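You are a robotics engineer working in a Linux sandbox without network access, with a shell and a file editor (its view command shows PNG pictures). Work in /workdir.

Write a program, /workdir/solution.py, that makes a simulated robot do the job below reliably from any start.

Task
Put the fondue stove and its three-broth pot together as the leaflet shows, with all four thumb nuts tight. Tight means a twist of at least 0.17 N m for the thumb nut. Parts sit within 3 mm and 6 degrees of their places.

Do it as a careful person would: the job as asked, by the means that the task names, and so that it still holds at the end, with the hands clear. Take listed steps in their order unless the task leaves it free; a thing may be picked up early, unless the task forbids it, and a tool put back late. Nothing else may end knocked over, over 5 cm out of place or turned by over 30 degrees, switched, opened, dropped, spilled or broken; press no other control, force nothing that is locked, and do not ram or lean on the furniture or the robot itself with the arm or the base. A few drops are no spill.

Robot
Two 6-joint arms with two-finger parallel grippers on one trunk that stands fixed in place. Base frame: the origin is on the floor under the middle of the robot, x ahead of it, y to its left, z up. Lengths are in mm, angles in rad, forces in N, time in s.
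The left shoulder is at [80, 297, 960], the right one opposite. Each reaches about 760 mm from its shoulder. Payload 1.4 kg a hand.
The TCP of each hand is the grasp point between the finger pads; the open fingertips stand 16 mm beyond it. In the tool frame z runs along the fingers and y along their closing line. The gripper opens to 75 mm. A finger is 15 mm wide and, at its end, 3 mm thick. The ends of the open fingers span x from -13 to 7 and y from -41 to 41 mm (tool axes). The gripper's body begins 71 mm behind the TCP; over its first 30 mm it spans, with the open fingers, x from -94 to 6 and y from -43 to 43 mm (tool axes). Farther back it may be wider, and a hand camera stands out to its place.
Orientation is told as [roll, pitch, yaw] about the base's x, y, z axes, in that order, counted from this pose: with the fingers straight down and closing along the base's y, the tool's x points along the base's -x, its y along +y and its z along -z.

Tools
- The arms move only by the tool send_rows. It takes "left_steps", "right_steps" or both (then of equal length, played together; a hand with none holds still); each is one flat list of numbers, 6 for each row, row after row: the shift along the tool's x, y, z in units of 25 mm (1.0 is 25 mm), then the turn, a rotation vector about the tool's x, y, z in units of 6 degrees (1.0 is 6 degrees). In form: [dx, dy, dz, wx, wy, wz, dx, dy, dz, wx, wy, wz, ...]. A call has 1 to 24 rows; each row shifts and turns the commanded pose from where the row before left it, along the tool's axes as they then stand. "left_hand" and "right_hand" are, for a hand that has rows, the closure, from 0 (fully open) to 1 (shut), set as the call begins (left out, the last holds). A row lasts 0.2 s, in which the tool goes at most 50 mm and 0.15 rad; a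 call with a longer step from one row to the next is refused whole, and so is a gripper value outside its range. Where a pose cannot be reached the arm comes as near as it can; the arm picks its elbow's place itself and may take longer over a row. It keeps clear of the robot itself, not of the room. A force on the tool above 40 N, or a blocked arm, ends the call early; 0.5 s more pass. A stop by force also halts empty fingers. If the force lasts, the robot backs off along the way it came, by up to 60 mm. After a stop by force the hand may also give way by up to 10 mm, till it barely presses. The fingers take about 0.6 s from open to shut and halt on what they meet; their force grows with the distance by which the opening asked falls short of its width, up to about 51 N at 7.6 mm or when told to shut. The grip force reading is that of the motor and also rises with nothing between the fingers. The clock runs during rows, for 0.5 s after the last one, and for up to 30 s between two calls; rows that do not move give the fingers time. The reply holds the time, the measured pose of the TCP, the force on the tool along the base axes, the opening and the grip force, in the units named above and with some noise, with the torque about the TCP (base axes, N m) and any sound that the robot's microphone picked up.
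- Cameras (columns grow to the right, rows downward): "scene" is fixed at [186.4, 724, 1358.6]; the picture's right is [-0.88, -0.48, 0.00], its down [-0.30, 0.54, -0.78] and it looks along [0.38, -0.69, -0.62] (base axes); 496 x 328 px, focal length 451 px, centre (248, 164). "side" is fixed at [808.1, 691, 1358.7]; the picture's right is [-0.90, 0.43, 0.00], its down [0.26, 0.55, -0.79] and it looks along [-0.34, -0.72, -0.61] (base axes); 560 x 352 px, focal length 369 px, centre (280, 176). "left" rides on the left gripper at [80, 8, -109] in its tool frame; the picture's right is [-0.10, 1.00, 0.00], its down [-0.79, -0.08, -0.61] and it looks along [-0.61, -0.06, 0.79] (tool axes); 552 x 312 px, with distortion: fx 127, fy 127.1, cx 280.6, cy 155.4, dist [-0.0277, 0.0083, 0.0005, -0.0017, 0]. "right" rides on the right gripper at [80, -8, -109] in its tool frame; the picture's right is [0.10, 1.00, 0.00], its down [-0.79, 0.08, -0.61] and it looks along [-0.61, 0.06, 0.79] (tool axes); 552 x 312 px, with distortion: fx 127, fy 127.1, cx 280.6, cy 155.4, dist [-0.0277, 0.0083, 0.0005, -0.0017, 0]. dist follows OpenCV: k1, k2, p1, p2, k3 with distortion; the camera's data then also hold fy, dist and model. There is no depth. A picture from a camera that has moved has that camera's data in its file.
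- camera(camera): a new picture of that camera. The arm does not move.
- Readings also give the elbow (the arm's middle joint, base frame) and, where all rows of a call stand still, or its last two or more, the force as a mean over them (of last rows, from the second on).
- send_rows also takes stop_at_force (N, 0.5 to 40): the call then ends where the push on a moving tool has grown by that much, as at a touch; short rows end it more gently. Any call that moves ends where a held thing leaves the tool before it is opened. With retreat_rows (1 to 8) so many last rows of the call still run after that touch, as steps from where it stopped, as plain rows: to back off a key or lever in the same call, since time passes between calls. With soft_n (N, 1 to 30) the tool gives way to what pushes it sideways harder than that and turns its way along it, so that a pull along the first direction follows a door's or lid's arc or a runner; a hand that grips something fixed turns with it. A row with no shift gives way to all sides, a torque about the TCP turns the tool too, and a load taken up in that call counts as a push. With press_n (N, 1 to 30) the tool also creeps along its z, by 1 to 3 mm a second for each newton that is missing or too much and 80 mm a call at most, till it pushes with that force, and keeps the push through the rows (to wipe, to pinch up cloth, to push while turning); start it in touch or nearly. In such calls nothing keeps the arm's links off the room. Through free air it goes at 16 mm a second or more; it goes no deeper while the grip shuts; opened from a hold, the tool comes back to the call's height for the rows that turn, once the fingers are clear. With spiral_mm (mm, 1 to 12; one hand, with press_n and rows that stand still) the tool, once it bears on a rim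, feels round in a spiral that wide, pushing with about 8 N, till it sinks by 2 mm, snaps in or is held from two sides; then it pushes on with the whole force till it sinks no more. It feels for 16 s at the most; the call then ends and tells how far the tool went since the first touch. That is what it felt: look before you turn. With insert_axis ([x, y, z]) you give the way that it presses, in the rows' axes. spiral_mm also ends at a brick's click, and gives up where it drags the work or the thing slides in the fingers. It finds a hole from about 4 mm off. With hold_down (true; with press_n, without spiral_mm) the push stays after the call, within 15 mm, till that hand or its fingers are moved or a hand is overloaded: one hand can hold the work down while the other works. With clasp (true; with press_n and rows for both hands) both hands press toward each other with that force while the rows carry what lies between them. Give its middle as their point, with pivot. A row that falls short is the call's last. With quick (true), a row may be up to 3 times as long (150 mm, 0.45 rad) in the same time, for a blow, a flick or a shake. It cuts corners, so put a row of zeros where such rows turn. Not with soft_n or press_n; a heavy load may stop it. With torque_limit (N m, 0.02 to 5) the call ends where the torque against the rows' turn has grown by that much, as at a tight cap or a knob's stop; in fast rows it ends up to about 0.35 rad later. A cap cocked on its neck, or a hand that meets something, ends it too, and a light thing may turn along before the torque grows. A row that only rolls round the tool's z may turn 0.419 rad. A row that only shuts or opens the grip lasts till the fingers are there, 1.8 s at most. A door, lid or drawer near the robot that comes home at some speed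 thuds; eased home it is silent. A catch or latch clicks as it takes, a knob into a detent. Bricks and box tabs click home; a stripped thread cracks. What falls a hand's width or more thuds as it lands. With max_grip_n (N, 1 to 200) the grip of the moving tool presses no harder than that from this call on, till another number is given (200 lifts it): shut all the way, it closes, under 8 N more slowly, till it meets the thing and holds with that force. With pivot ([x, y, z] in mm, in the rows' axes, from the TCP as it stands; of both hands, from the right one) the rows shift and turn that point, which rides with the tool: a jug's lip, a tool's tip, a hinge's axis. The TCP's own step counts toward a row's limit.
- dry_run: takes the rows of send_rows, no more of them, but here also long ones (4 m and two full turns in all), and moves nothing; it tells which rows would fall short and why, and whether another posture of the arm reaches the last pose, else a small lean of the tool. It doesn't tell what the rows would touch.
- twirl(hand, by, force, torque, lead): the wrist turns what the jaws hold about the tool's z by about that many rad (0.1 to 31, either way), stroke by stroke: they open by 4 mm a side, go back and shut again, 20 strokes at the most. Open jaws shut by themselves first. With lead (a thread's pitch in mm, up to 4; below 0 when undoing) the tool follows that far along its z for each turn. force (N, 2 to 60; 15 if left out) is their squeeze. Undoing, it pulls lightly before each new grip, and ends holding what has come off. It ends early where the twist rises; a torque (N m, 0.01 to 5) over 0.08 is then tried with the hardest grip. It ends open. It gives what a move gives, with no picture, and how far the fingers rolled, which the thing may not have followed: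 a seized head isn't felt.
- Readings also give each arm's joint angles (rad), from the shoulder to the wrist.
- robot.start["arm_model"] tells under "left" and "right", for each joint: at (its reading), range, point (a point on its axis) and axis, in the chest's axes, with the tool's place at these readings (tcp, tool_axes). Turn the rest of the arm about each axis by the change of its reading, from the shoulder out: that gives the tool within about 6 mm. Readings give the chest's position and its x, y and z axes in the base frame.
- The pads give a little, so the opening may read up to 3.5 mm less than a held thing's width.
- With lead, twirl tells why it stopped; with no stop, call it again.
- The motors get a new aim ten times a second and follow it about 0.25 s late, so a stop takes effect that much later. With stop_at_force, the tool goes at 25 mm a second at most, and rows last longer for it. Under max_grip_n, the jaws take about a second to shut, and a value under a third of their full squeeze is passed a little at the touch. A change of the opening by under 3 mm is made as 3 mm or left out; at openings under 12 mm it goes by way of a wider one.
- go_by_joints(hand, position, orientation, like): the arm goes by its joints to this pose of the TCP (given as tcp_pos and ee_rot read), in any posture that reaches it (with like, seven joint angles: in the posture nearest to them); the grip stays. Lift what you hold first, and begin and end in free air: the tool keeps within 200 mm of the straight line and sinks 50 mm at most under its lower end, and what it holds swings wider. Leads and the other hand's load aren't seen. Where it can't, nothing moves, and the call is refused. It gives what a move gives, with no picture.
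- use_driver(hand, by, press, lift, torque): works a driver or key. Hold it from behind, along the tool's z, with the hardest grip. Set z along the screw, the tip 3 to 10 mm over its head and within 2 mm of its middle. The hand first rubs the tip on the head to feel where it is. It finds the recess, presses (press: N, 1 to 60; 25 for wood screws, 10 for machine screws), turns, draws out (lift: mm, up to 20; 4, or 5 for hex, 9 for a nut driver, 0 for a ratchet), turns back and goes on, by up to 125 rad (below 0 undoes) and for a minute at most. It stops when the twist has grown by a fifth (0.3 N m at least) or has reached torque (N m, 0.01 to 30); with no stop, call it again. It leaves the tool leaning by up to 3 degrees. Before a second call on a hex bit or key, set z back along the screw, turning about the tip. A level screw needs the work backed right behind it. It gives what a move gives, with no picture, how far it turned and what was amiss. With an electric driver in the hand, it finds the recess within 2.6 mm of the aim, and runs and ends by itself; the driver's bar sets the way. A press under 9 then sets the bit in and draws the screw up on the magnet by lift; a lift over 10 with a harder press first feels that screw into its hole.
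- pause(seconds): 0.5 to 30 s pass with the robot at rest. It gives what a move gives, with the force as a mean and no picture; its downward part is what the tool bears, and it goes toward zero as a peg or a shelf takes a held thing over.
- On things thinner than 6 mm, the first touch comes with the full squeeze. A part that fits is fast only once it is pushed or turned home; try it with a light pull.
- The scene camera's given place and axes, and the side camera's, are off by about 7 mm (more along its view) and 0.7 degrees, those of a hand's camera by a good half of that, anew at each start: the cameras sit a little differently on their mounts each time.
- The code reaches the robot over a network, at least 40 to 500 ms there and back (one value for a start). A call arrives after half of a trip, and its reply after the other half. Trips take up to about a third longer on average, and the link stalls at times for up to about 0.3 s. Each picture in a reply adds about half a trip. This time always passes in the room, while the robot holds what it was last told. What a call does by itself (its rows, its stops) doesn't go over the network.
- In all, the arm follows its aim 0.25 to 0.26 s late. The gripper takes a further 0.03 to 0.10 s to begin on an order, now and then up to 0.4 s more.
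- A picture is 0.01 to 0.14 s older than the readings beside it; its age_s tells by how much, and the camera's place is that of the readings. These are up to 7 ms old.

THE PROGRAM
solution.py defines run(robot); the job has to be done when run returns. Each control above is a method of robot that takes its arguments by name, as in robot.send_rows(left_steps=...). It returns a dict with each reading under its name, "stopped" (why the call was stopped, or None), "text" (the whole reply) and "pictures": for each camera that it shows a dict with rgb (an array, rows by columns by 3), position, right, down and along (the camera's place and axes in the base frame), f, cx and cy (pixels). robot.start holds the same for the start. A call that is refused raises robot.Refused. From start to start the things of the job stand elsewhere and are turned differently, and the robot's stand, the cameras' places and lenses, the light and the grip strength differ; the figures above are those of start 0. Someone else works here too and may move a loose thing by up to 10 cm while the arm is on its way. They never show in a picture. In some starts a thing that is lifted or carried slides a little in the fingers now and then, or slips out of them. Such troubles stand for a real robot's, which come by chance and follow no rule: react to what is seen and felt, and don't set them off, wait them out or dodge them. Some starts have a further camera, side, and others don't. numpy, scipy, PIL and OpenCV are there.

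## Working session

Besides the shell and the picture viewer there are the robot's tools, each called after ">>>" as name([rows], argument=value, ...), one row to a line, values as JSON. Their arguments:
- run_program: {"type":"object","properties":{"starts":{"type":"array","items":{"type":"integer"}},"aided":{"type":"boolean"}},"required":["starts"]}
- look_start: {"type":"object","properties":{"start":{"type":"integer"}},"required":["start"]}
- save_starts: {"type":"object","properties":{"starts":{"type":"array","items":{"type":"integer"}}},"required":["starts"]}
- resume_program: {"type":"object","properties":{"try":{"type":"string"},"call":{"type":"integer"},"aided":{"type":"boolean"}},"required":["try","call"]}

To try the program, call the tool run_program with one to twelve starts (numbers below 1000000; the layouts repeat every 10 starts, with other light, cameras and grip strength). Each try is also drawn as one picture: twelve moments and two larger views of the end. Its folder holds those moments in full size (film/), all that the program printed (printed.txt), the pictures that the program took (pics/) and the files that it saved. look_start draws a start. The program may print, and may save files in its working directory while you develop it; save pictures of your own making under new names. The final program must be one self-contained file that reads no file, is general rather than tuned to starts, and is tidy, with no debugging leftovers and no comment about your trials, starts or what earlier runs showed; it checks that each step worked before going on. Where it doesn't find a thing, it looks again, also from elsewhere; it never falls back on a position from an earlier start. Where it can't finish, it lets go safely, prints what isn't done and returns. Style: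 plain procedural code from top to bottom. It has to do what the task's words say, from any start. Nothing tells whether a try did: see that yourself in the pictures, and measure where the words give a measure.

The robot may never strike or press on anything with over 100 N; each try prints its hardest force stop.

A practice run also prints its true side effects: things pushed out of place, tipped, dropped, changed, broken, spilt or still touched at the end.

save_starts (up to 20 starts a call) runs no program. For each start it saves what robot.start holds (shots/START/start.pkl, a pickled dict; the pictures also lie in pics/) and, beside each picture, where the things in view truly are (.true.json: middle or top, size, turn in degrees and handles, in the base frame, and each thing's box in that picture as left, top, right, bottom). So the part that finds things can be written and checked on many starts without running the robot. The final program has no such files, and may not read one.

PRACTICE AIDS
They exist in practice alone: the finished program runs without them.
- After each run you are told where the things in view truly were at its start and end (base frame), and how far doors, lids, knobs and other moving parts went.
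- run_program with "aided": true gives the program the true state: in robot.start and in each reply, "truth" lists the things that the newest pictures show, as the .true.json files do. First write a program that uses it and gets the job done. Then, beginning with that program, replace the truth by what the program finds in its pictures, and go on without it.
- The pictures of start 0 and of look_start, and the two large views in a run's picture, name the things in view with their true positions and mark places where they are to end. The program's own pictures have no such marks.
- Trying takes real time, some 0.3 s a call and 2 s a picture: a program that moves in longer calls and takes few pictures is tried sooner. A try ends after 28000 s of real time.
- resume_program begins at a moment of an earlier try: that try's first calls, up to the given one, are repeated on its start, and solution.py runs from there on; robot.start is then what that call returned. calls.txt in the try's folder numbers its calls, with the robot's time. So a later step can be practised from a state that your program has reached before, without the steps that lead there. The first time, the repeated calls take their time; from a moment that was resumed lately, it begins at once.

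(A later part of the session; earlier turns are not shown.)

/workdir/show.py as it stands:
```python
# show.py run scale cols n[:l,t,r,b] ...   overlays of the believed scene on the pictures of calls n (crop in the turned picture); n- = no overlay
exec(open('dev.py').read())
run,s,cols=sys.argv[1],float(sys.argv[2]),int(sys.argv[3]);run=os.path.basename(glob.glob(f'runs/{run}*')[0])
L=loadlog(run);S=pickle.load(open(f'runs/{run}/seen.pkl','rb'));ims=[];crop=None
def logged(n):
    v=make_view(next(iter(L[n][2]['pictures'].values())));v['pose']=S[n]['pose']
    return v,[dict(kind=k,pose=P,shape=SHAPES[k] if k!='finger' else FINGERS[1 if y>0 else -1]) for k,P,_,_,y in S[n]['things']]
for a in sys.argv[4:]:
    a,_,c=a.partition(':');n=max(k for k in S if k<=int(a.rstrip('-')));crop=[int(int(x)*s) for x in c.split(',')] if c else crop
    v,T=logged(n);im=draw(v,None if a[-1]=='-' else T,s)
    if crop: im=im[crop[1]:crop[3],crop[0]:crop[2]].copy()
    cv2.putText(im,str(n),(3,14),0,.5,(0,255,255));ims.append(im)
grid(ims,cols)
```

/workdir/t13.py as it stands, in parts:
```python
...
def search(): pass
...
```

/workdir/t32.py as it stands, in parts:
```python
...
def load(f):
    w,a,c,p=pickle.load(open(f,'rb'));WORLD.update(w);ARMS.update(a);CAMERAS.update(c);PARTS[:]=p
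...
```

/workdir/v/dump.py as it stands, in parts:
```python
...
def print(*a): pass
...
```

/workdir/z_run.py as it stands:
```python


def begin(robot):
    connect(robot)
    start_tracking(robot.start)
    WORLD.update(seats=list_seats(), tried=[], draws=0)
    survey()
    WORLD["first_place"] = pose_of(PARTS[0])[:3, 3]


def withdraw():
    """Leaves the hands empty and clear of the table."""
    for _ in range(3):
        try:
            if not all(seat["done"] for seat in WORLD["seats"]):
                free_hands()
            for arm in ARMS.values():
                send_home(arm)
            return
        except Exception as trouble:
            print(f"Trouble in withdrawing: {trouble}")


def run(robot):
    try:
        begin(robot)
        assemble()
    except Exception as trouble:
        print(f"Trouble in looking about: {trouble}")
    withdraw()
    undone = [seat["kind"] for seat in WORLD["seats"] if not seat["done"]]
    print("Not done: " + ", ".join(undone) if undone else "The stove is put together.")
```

View /workdir/runs/015_start32/film.png

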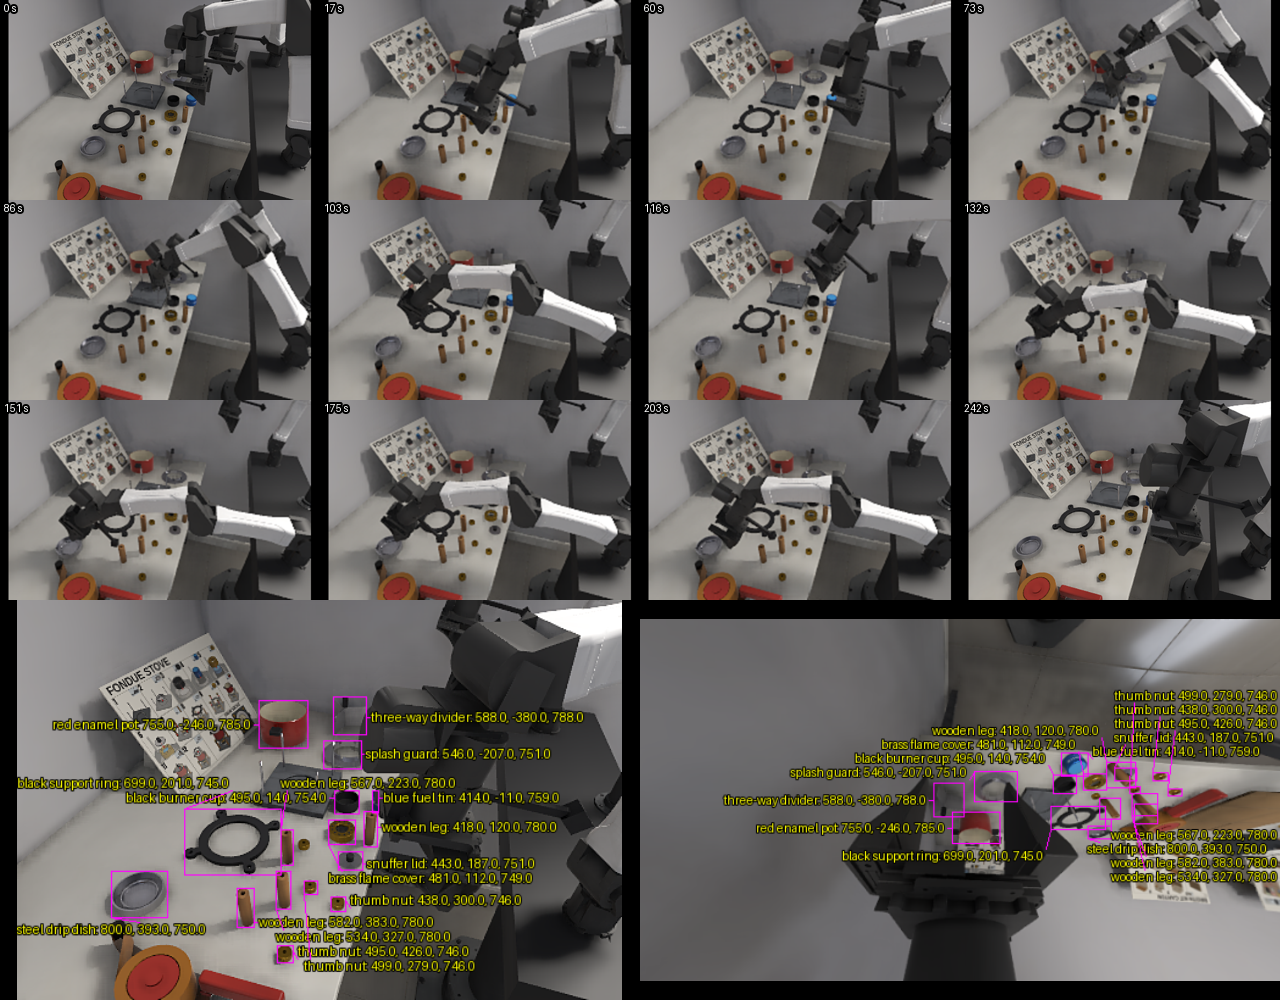

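```bash
cd /workdir && for s in 30 31 35 36 39; do echo == $s; awk '/(fit|park) divider/{f=1} /fit guard/{f=0} f' runs/015_start$s/notes.txt | grep -v "hover\| at \| width\|regain\|above\|search" | head -19 | sed 's/; the commanded pose is now the measured one//; s/\. / /g' | cut -c1-112; done
```

```text
== 30
1166 fit divider [546.9 -55.6] right cost 0.8 tilt 50 
1178  shut divider 0.57/89 [-11 0.4 -25.6 -3.3 -1.8 -4.1]
1180  lifted divider 0.70/90 [-10.9 0.3 -25.7 -3.4 -1.7 -3.7] 15.4 [0.6, 0.5, -3.6]
1181 STOP stopped in row 6 (right hand): the arm was blocked
1181 TROUBLE stopped in row 6 (right hand): the arm was blocked 
1192  parked divider 0.50/109 [1.8 -4.8 -0.1 -0 0 -1.9]
1192 fit divider [547.4 -52.5] right cost 0.8 tilt 50 
1200  shut divider 0.25/90 [-0.4 -1.1 -0.4 -0.1 0 0.2]
1202  lifted divider 0.33/84 [-0.4 -1.1 -0.4 -0.1 0 0.2] 17.1 [-0.6, -0.7, -2.9]
1205  over divider 0.51/84 base 1.00/1 [-3.3 10 85.4 1.8 1.6 0.9]
1220  probe divider 0.49/82 [-0.1 0.2 -10 -0.9 1.3 -0.1]
1222   lower divider 0.62/42 [-0.2 0.6 -56.3 -0.1 0.3 0.6] [3.4, 2.0, -1.1]
1224   lower divider 0.57/37 [8.5 -0.2 -70.9 -1.2 -3.6 -2.9] [1.3, 0.5, -0.3]
1226   centred divider 0.57/37 [1.6 1.5 -77.9 -1.6 -1 -2.3]
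1230  left divider 0.71/57 [8.5 7 -7.9 2.9 -1.7 3.] base 1.00/1 [546.3 -51.9 -0.2]
1232  left divider 0.61/28 [7 7.4 -6.5 3 -1.7 1.5] base 0.96/66 [545.2 -54.9 -0.1]
1234  left divider 0.76/30 [2.1 -1.4 -1.5 -0.6 -1 3.6] base 0.99/56 [545.5 -53.2 -0.2]
== 31
1040 fit divider [563.5 -3.7] right cost 1.1 tilt 55 
1048  shut divider 0.33/97 [-1.4 -0.7 -0.2 -0 -0.1 0.7]
1050  lifted divider 0.27/98 [-5 0.6 4.3 1.2 3.8 0.2] 16.8 [0.5, -0.9, -3.0]
1053  over divider 0.56/97 base 0.00/0 [6 11.8 83 0.5 -3.4 1.9]
1062  probe divider 0.73/97 [-1.3 -3.1 -4.4 -0.4 0.5 -0.1]
1064   lower divider 0.27/79 [25.7 19.1 -25.3 2.7 -16.1 9.9] [0.6, 2.2, 6.3]
1066   lower divider 0.06/58 [15 13.6 -45 2.9 -5.3 1.3] [3.7, 2.6, 4.8]
1068   lower divider 0.12/63 [14 13.5 -40.5 3.5 -5.8 0.9] [-3.4, 0.6, 12.1]
1070   lower divider 0.20/39 [6 9.7 -44.6 2.7 -3.8 1.1] [-14.8, -3.3, 21.1]
1074  left divider 0.36/98 [9.9 -2.6 54.1 -3.8 -0.8 -0.4] base 0.00/0 [572.4 7.8 -1.3]
1076  left divider 0.77/90 [-11.6 -9.5 52.3 -5.9 11.1 -2.7] base 0.14/1 [570 4.8 -2.4]
1078  left divider 0.54/69 [-5.8 -4.4 55.1 -8.2 10.3 -2.6] base 0.00/0 [563.3 -1 -1.5]
1078 TROUBLE the divider doesn't sit in its place 
1078 fit divider [563.9 -1.2] right cost 1.0 tilt 70 
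1085  shut divider 0.74/100 [-1.8 0.2 0.5 -0.7 0.2 0.]
1087  lifted divider 0.64/99 [-1.8 0.2 0.7 -0.7 0.1 -0.1] 17.2 [-4.6, -3.3, -3.8]
1089  over divider 0.50/100 base 0.00/0 [-1.2 3.8 87.7 1.3 0 0.5]
1106  probe divider 0.49/96 [0.7 2.1 -10.8 -0.2 1.1 -0.6]
1108   lower divider 0.64/48 [0.2 0.8 -52.4 0.2 -0.7 -0.1] [0.6, 0.9, 0.2]
== 35
1224 fit divider [556.5 -175.1] right cost 0.6 tilt 45 
1225 STOP stopped in row 15 (right hand): the arm was blocked
1225 TROUBLE stopped in row 15 (right hand): the arm was blocked 
1228 STOP stopped in row 3 (right hand): the arm was blocked
1228 TROUBLE stopped in row 3 (right hand): the arm was blocked 
1231 fit divider [556.5 -175.1] right cost 0.7 tilt 45 
1242  shut divider 0.41/96 [0.6 0.5 -0.1 -0.1 -0.5 -0.]
1244  lifted divider 0.39/98 [1.1 0.4 -0 -0.2 -1 -0.2] 16.8 [-0.1, -0.8, -2.5]
1247  over divider 0.54/93 base 0.50/2 [-2.1 11.7 92 1.7 0.4 -1.]
1263  probe divider 0.40/89 [-1 1.4 -9.1 -0.3 1.1 0.4]
1265   lower divider 0.50/63 [0.1 0.3 -51.2 -0.4 0.2 0.3] [2.7, 0.8, 0.2]
1267   lower divider 0.48/53 [0.6 0.4 -72.1 -0.3 0.1 0.3] [0.4, 0.6, -0.8]
1269   centred divider 0.48/53 [1.8 -0 -77 -0.4 0.4 0.1]
1273  left divider 0.87/78 [0.5 0 -1.1 -0.1 -0.7 0.5] base 0.00/0 [555.7 -173.6 -0.5]
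== 36
1157 fit divider [496 -50.2] right cost 0.9 tilt 45 
1165  shut divider 0.29/92 [-3 0.3 1.2 -0 0 0.2]
1167  lifted divider 0.18/92 [-3 0.3 1.2 -0 0 0.2] 16.8 [0.0, -0.8, -2.6]
1170  over divider 0.73/85 base 1.00/4 [8.5 8 89.2 0.3 -2.4 -0.7]
1182  probe divider 0.69/82 [-2.8 -1.5 -2.2 -0.3 0.7 0.4]
1183   felt divider 0.69/82 [-6.1 -8.9 -31.4 -6 4.2 0.2]
1184  spiral divider 0.44/88 [-7 -8 -26.5 -14.8 11.5 -7.] base 0.00/0 [488.5 -61.1 -0.9]
1186   lower divider 0.08/38 [0 9.5 -63.9 2.5 -0.7 1.] [2.0, 3.2, 4.3]
1188   lower divider 0.23/30 [-14.6 23.6 -57.1 15.3 8.3 4.4] [2.4, 3.8, 4.6]
1190   lower divider 0.30/37 [-5.2 19.6 -58.5 12.6 5.5 2.5] [3.7, 1.7, 4.4]
1192   lower divider 0.43/39 [-14.5 13.8 -56.8 9 5.8 9.1] [1.8, 1.1, 8.7]
1196  left divider 0.39/75 [-22.1 22.3 40.2 11.4 13.6 -1.5] base 0.00/0 [475.4 -63.8 7.4]
1198  left divider 0.25/32 [-14 8.8 -0.9 5.8 4.7 1.7] base 0.98/67 [494.9 -49.9 -0.3]
1200  left divider 0.27/40 [-12.6 -2.4 22.3 -1.6 4.1 10.8] base 1.00/49 [496.2 -48.7 -0.3]
1204   find near divider 0.30 [0 0.] lean 4
1204 TROUBLE the divider doesn't sit in its place 
1234 TROUBLE no divider is to be seen 
1264 TROUBLE no divider is to be seen 
1294 TROUBLE no divider is to be seen 
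== 39
1234 fit divider [502 -102.7] right cost 0.7 tilt 40 
1243  shut divider 0.41/96 [-2.1 0.4 0 -0.2 -0.4 -0.2]
1245  lifted divider 0.38/91 [0.8 -0.2 2 -1.4 -3.6 -1.7] 16.6 [-0.6, 0.2, -3.3]
1248  over divider 0.77/88 base 1.00/9 [-2.1 3 94.5 -0.7 0.4 0.3]
1261  probe divider 0.72/88 [-5.4 -2.7 -10 -0.8 2.2 -0.2]
1263   lower divider 0.35/75 [18.7 26.3 -43.3 4.3 -6.3 8.4] [3.6, 4.8, 5.0]
1265   lower divider 0.14/58 [17.9 18.7 -55 3.4 -4.4 1.6] [2.3, 3.8, 4.6]
1267   lower divider 0.36/58 [3.9 28.6 -46 11.3 2.7 -1.9] [4.3, 4.0, 3.7]
1269   lower divider 0.40/44 [4.5 23.8 -52.7 6.9 -0.3 -4.3] [-1.1, -0.6, 20.4]
1273  left divider 0.37/85 [11.6 34.2 38.8 3.9 -5.9 -1.5] base 0.00/0 [501.3 -100.2 2.]
1275  left divider 0.24/57 [12.5 34 38.7 3.6 -5.9 -0.6] base 1.00/40 [499.6 -102.8 -0.4]
1277  left divider 0.50/55 [9.3 32.5 40.1 2.1 -3.6 0.1] base 0.98/32 [501.1 -104.7 -0.7]
1277 TROUBLE the divider doesn't sit in its place 
1277 fit divider [501.9 -104.] right cost 0.6 tilt 45 
1283 TROUBLE the grip on the divider is not right 
1283 fit divider [501.5 -104.9] right cost 0.7 tilt 45 
1290   find near divider 0.34 [0 0.] lean 3
1290 TROUBLE the divider was not where it had been 
1320 TROUBLE no divider is to be seen 
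```

```bash
cd /workdir && export OMP_NUM_THREADS=1 OPENBLAS_NUM_THREADS=1; python show.py 015_start39 2 3 1240-:170,50,390,260 1243- 1245- 1248- 1261- 1263- 1240 1243 1245 1248 1261 1263
```

```text
(no output)
```

View /workdir/v/m.png

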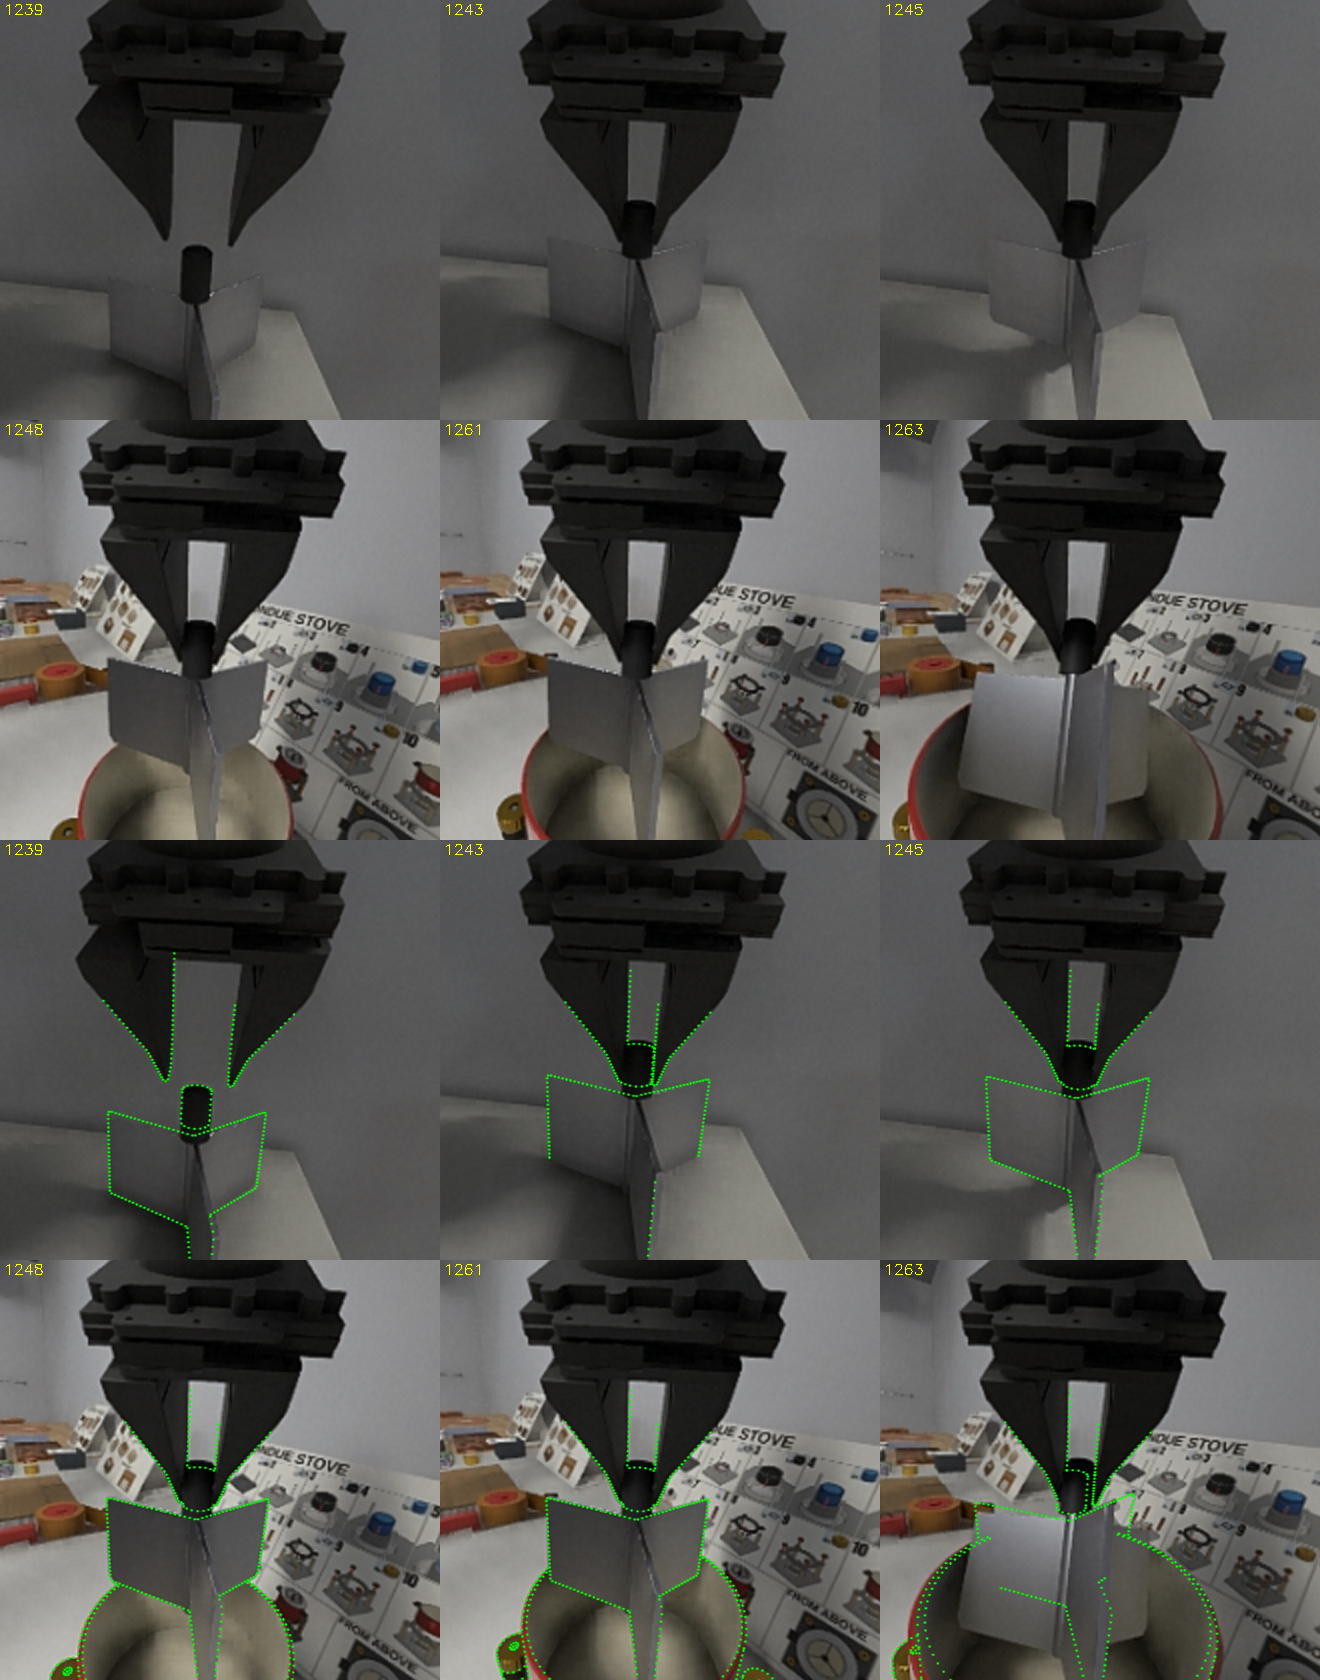

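```bash
cd /workdir && export OMP_NUM_THREADS=1 OPENBLAS_NUM_THREADS=1; cat calib.py; cat t22.py | head -30; python - <<'E'
import json,glob
for f in glob.glob('shots/0/pics/*scene.true.json'):
    for t in json.load(open(f))['things']:
        if 'leg' not in t['name'] : print(t['name'],t.get('size'),t.get('handles'))
E
```

```text
# calib.py kinds runs... : least-squares corrections of the lathe profiles from logged close views
exec(open('t22.py').read().split("if __name__")[0])
kinds=sys.argv[1].split(',');data={k:[d[:3] for d in gather(k,RUNS,25,.0 if k=='guard' else .45)] for k in kinds}
for kind in kinds:
    D=data[kind][::max(1,len(data[kind])//30)];shape=SHAPES[kind]
    lath=[s for s in shape if 'profile' in s];groups={}
    for s in lath: groups.setdefault(s['profile'].tobytes(),[]).append(s)
    groups=list(groups.values());V0=np.concatenate([g[0]['profile'] for g in groups]);N=2*len(V0)+1
    for it in range(5):
        H=np.zeros((N,N));b=np.zeros(N);sups=[]
        for v,T,k in D:
            e=expected_edges(v,T,[k])
            if len(e['worth'])<10: continue
            miss,w=match_edges(v,e,4 if it<2 else 2.5);sups.append((e['worth']*(w>.3*e['worth'])*(abs(miss)<1)).sum()/e['worth'].sum());w=w/(1+(miss/.7)**2)/.5**2
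            A=np.zeros((len(miss),N));P=T[k]['pose'];sl=e['slope']@P[:3,:3];o=0
            for g in groups:
                pr=g[0]['profile']
                for s in g:
                    q=e['local']-s['at'];r=norm(q[:,:2]);rz=np.c_[r,q[:,2]];sr=(sl[:,:2]*q[:,:2]).sum(1)/np.maximum(r,1e-6);done=np.zeros(len(r),bool)
                    for j,p in enumerate(pr):
                        m=(norm(rz-p)<1e-4)&~done;A[m,o+2*j]=sr[m];A[m,o+2*j+1]=sl[m,2];done|=m
                    for j in range(len(pr)-1):
                        d=pr[j+1]-pr[j];t=(rz-pr[j])@d/(d@d);m=(norm(rz-pr[j]-t[:,None]*d)<1e-4)&(t>0)&(t<1)&~done
                        j2=0 if j+2==len(pr) and np.all(pr[0]==pr[-1]) else j+1
                        A[m,o+2*j]=sr[m]*(1-t[m]);A[m,o+2*j2]=sr[m]*t[m];done|=m
                o+=2*len(pr)
            A[:,-1]=e['outward']
            B=np.c_[e['slope'],np.cross(e['world']-P[:3,3],e['slope'])];C=np.linalg.inv(B.T@(B*w[:,None])+np.diag(1/doubts(3,.25,.2,1.5)**2))
            AB=A.T@(B*w[:,None]);H+=A.T@(A*w[:,None])-AB@C@AB.T;b+=A.T@(w*miss)-AB@C@(B.T@(w*miss))
            x=C@(B.T@(w*miss));T[k]['pose']=nudged(P,x*[1,1,0,0,0,1])
        V=np.concatenate([g[0]['profile'] for g in groups])
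        sig=np.full(V.shape,2.);sig[V0[:,0]==V0[:,0].max(),0]=.03 if kind not in('base','ring') else 2;sig[V0[:,1]==0,1]=.02
        if kind!='base': sig[V0[:,1]==V0[:,1].max(),1]=.2
        pri=1/np.r_[sig.ravel(),.3]**2;C=np.linalg.inv(H/8+np.diag(pri));x=C@(b/8-pri*np.r_[(V-V0).ravel(),0]);o=0
        for g in groups:
            pr=g[0]['profile'];new=pr+x[o:o+2*len(pr)].reshape(-1,2);o+=2*len(pr);closed=np.all(pr[0]==pr[-1])
            if closed: new[-1]=new[0]
            for s in g: s['profile']=new;c=new[:-1] if closed else new;s['circles']=c[c[:,0]>0.5]
        if it in(0,4): print(kind,len(D),'support %.2f'%np.mean(sups),'swell %.2f'%x[-1])
    V=np.concatenate([g[0]['profile'] for g in groups]);sd=np.sqrt(np.diag(C))[:-1].reshape(-1,2)
    print('  ',' '.join(f"({p0[0]:g},{p0[1]:g})->({p[0]:.1f}{'?' if s[0]>.6 else ''},{p[1]:.1f}{'?' if s[1]>.6 else ''})" for p0,p,s in zip(V0,V,sd) if p0[0]>0))
# fit profile parameters with poses pinned by physics; per-view nuisance small
exec(open('dev.py').read())
from scipy.optimize import minimize
def gather(kind,runs,least=15,sup0=.5,far=230):
    out=[]
    for run,a,b in runs:
        L=loadlog(run);S=pickle.load(open(f'runs/{run}/seen.pkl','rb'))
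        for n,s in S.items():
            if not a<=n<=b or s['tool'] is None: continue
            base=[P for k,P,*_ in s['things'] if k=='base']
            for j,(k,P,sup,sh,_) in enumerate(s['things']):
                if k!=kind or not sh or sh<least or sup<sup0 or norm(P[:3,3]-s['pose'][:3,3])>far or not base: continue
                q=inv(base[0])@P;seated=False
                if abs(P[2,3]-TABLE)<.7: P=upright(*P[:2,3],TABLE,yaw_of(P))
                elif kind in('nut','leg') and norm(abs(q[:2,3])-67)<3 and q[2,3]<SEATS[kind]['height']+1.5: P=base[0]@upright(*np.sign(q[:2,3])*67,q[2,3] if kind=='nut' else 18);seated=True
                elif kind not in('nut','leg') and norm(q[:2,3])<4 and abs(q[2,3]-SEATS[kind]['height'])<3: P=base[0]@upright(*q[:2,3]*(kind!='ring'),SEATS[kind]['height'],yaw_of(q));seated=True
                else: continue
                v=make_view(next(iter(L[n][2]['pictures'].values())));v['pose']=s['pose'];v['blinds']=[dict(shape=HAND,pose=s['tool'])]
                T=[dict(kind=kk,pose=PP,shape=SHAPES[kk] if kk!='finger' else FINGERS[1 if y>0 else -1]) for kk,PP,_,_,y in s['things']];T[j]['pose']=P
                out.append((v,T,j,seated))
    return out
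def refit(v,T,j,shape,doubt,reaches=(3,2,2)):
    T=[dict(t) for t in T];T[j]['shape']=shape;P0=T[j]['pose'];x=np.zeros(6);sup=0
    for reach in reaches:
        e=expected_edges(v,T,[j])
        if len(e['worth'])<8: return None
        miss,w=match_edges(v,e,reach);sup=(e['worth']*(w>.3*e['worth'])*(abs(miss)<1)).sum()/e['worth'].sum();w=w/(1+(miss/(.25*reach))**2)/.64
        e['world']=e['world']-P0[:3,3];H,g=evidence(e,miss,w);x=np.linalg.solve(H+np.diag(1/doubt**2),g+H@x);T[j]['pose']=nudged(P0,x)
    sight=heading(bearing(P0[:3,3]-v['pose'][:3,3]))
    return np.r_[x[:3]@sight,x[:3]@np.cross(UP,sight),x[2],sup,np.sqrt(np.mean(np.minimum(miss[w>.2],1.5)**2))]
steel drip dish [94.0, 94.0, 20.0] None
black burner cup [58.0, 58.0, 28.0] None
blue fuel tin [50.0, 50.0, 38.0] None
brass flame cover [58.0, 58.0, 19.0] None
snuffer lid [50.0, 50.0, 22.0] None
black support ring [159.0, 159.0, 10.0] None
red enamel pot [200.0, 140.0, 90.0] None
three-way divider [114.0, 99.0, 96.0] None
splash guard [144.0, 144.0, 23.0] None
thumb nut [25.0, 25.0, 13.0] None
thumb nut [25.0, 25.0, 13.0] None
thumb nut [25.0, 25.0, 13.0] None
```

```bash
cd /workdir && cat > st.py <<'E'
# st.py run [kinds]: one line per insertion
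import sys,glob,re
rows={}
for f in sorted(glob.glob(f'runs/{sys.argv[1]}*/notes.txt')):
    s=re.search(r'start(\d+)',f)[1];cur=None
    for l in open(f):
        w=l.split();v=[float(x) for x in re.search(r'\[(.*?)\]',l)[1].split()] if len(w)>2 and w[1] in('probe','spiral','left') else None
        if len(w)<2: continue
        if w[1]=='fit': cur=[f'{s}@{w[0]}'];rows.setdefault(w[2],[]).append(cur)
        elif w[1] in('park','hook','tighten'): cur=None
        elif cur is not None and v:
            if w[1]=='left': cur.append('L%.0f'%(v[0]**2+v[1]**2)**.5+('' if abs(v[2])<2.8 else 'z%.0f'%v[2]))
            else: cur.append(w[1][0]+'%.0f'%-v[2]+('' if (v[0]**2+v[1]**2)**.5<3 else 'o%.0f'%(v[0]**2+v[1]**2)**.5)+('' if (v[3]**2+v[4]**2)**.5<3 else 't%.0f'%(v[3]**2+v[4]**2)**.5))
        elif cur is not None and w[1]=='TROUBLE': cur.append('!');cur=None
for k,R in rows.items():
    if len(sys.argv)>2 and k not in sys.argv[2:]: continue
    easy=[r for r in R if len(r)==3 and r[1][0]=='p' and r[2][0]=='L' and '!' not in r];sp=[r for r in R if len(r)==4 and r[2][0]=='s' and r[3][0]=='L' and 't' not in r[2]]
    print(k,'direct',len(easy),'spiral',len(sp),'|',' | '.join(' '.join(r) for r in R if r not in easy and r not in sp and r[1:]!=['!']))
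E
python st.py 015
```

```text
dish direct 4 spiral 3 | 30@15 p-4 s4 L6z4 L5z4 L6z3 ! | 30@54 p3 s5 L9z4 L9z4 L9z4 ! | 33@40 p-4 s4 p3 s4 L1 | 38@74 p-7o6 s4o4 p-3o3 s4 p3t3 s4 p5 L1
cup direct 5 spiral 3 | 34@75 p-2 s6 L1z-3 L5z-7 L1 | 36@46 p-2o5 s3o7t4 p-1o4 s3o6 p3o3 s3o5 p-2o5 s4o6 L3z-7 L3z-6 L3z-7 ! | 39@50 p1 s-1o4 p-10t11 s-14o7t13 p-4o7t7 s-7o11t4 p2o5 s-4o13t13 p-2o4 s2 p2o3 s1o6t10 p1o4 s-1o4t3 !
tin direct 5 spiral 3 | 33@131 p-2 s23t5 L1 | 35@134 p9 L1 L1 L1 !
cover direct 6 spiral 3 | 
snuffer direct 6 spiral 1 | 30@238 p-1o5 s5o4t4 L2 | 35@240 p2 s3o5t3 L2
leg direct 14 spiral 17 | 30@313 p-0 s33 L2z20 L1 | 33@268 p8 L7z24 L0 | 33@352 p-1 s77 L0z9 L1z6 L1z3 ! | 33@394 p9o3 L2z15 L1z14 L0z14 ! | 33@444 p9 L3z4 L1 | 35@271 p8 L4z15 L5 L2 | 35@398 p8 L3z16 L1z16 L2z15 ! | 39@347 p8 L2z4 L1z4 L0
ring direct 5 spiral 4 | 
nut direct 10 spiral 14 | 31@358 p0o4t7 s5t6 L1 | 33@529 p-2o14t4 s30o46t8 p4 L1 | 33@1051 p-3o3 s4t5 L1 | 34@421 p-5 s5t9 L1 | 37@639 p1 s4t3 L1 | 38@485 p-4 s4t3 L0 | 38@1038 p0o11t10 s80o18t14 p8 L10 L5z-15 L2z-16 !
pot direct 4 spiral 2 | 33@1398 p-4 s5 L15z7 L14z8 L14z8 !
divider direct 2 spiral 0 | 30@1192 p10 L11z-8 L10z-6 L3 | 31@1040 p4o3 L10z54 L15z52 L7z55 ! | 33@1504 p8o5t3 L31z34 L31z37 L31z37 ! | 36@1157 p2o3 s26o11t19 L31z40 L17 L13z22 ! | 39@1234 p10o6 L36z39 L36z39 L34z40 !
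guard direct 3 spiral 0 | 
```

```bash
cd /workdir; ls; wc -l src/*.py z_run.py devlog.py; cat mk.sh
```

```text
calib.py
dev.py
dev_shapes0.py
devba.py
devlog.py
e1.py
e2.py
e3.py
e4.py
e5.py
e6.py
exp_lib.py
kin.py
leaf.py
mk.sh
mont.py
nt.sh
pics
rp.py
runs
shots
show.py
solution.py
src
src_v1
src_v2
st.py
start0
t1.py
t10.py
t11.py
t12.py
t13.py
t14.py
t15.py
t16.py
t17.py
t18.py
t19.py
t2.py
t20.py
t21.py
t22.py
t23.py
t24.py
t25.py
t26.py
t27.py
t28.py
t29.py
t3.py
t30.py
t31.py
t32.py
t33.py
t4.py
t5.py
t6.py
t7.py
t8.py
t9.py
txt.py
up.py
v
wd.py
x1.py
x2.py
z_run.py
  109 src/a_math.py
   45 src/b0_solids.py
   41 src/b1_shapes.py
   54 src/b2_kinds.py
  210 src/c_see.py
  205 src/d_arm.py
  203 src/e_track.py
  137 src/f_find.py
  391 src/g_plan.py
  129 src/h_survey.py
  425 src/i_work.py
   32 z_run.py
   45 devlog.py
 2026 total
# mk.sh [run file] [state file to resume from]
cd /workdir; cat src/*.py ${1:-z_run.py} devlog.py > solution.py
if [ -n "$2" ]; then python - "$2" <<'PY'
import sys,base64,zlib,re
f=sys.argv[1];s=open('solution.py').read()
open('solution.py','w').write(s.replace('#STATE',"_BASE = %s; _STATE = %r"%(re.search(r'state_(\d+)',f)[1],base64.b64encode(zlib.compress(open(f,'rb').read())).decode())))
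PY
fi
python -m pyflakes solution.py 2>/dev/null | grep -v redefinition | head; python -c "import solution"
```

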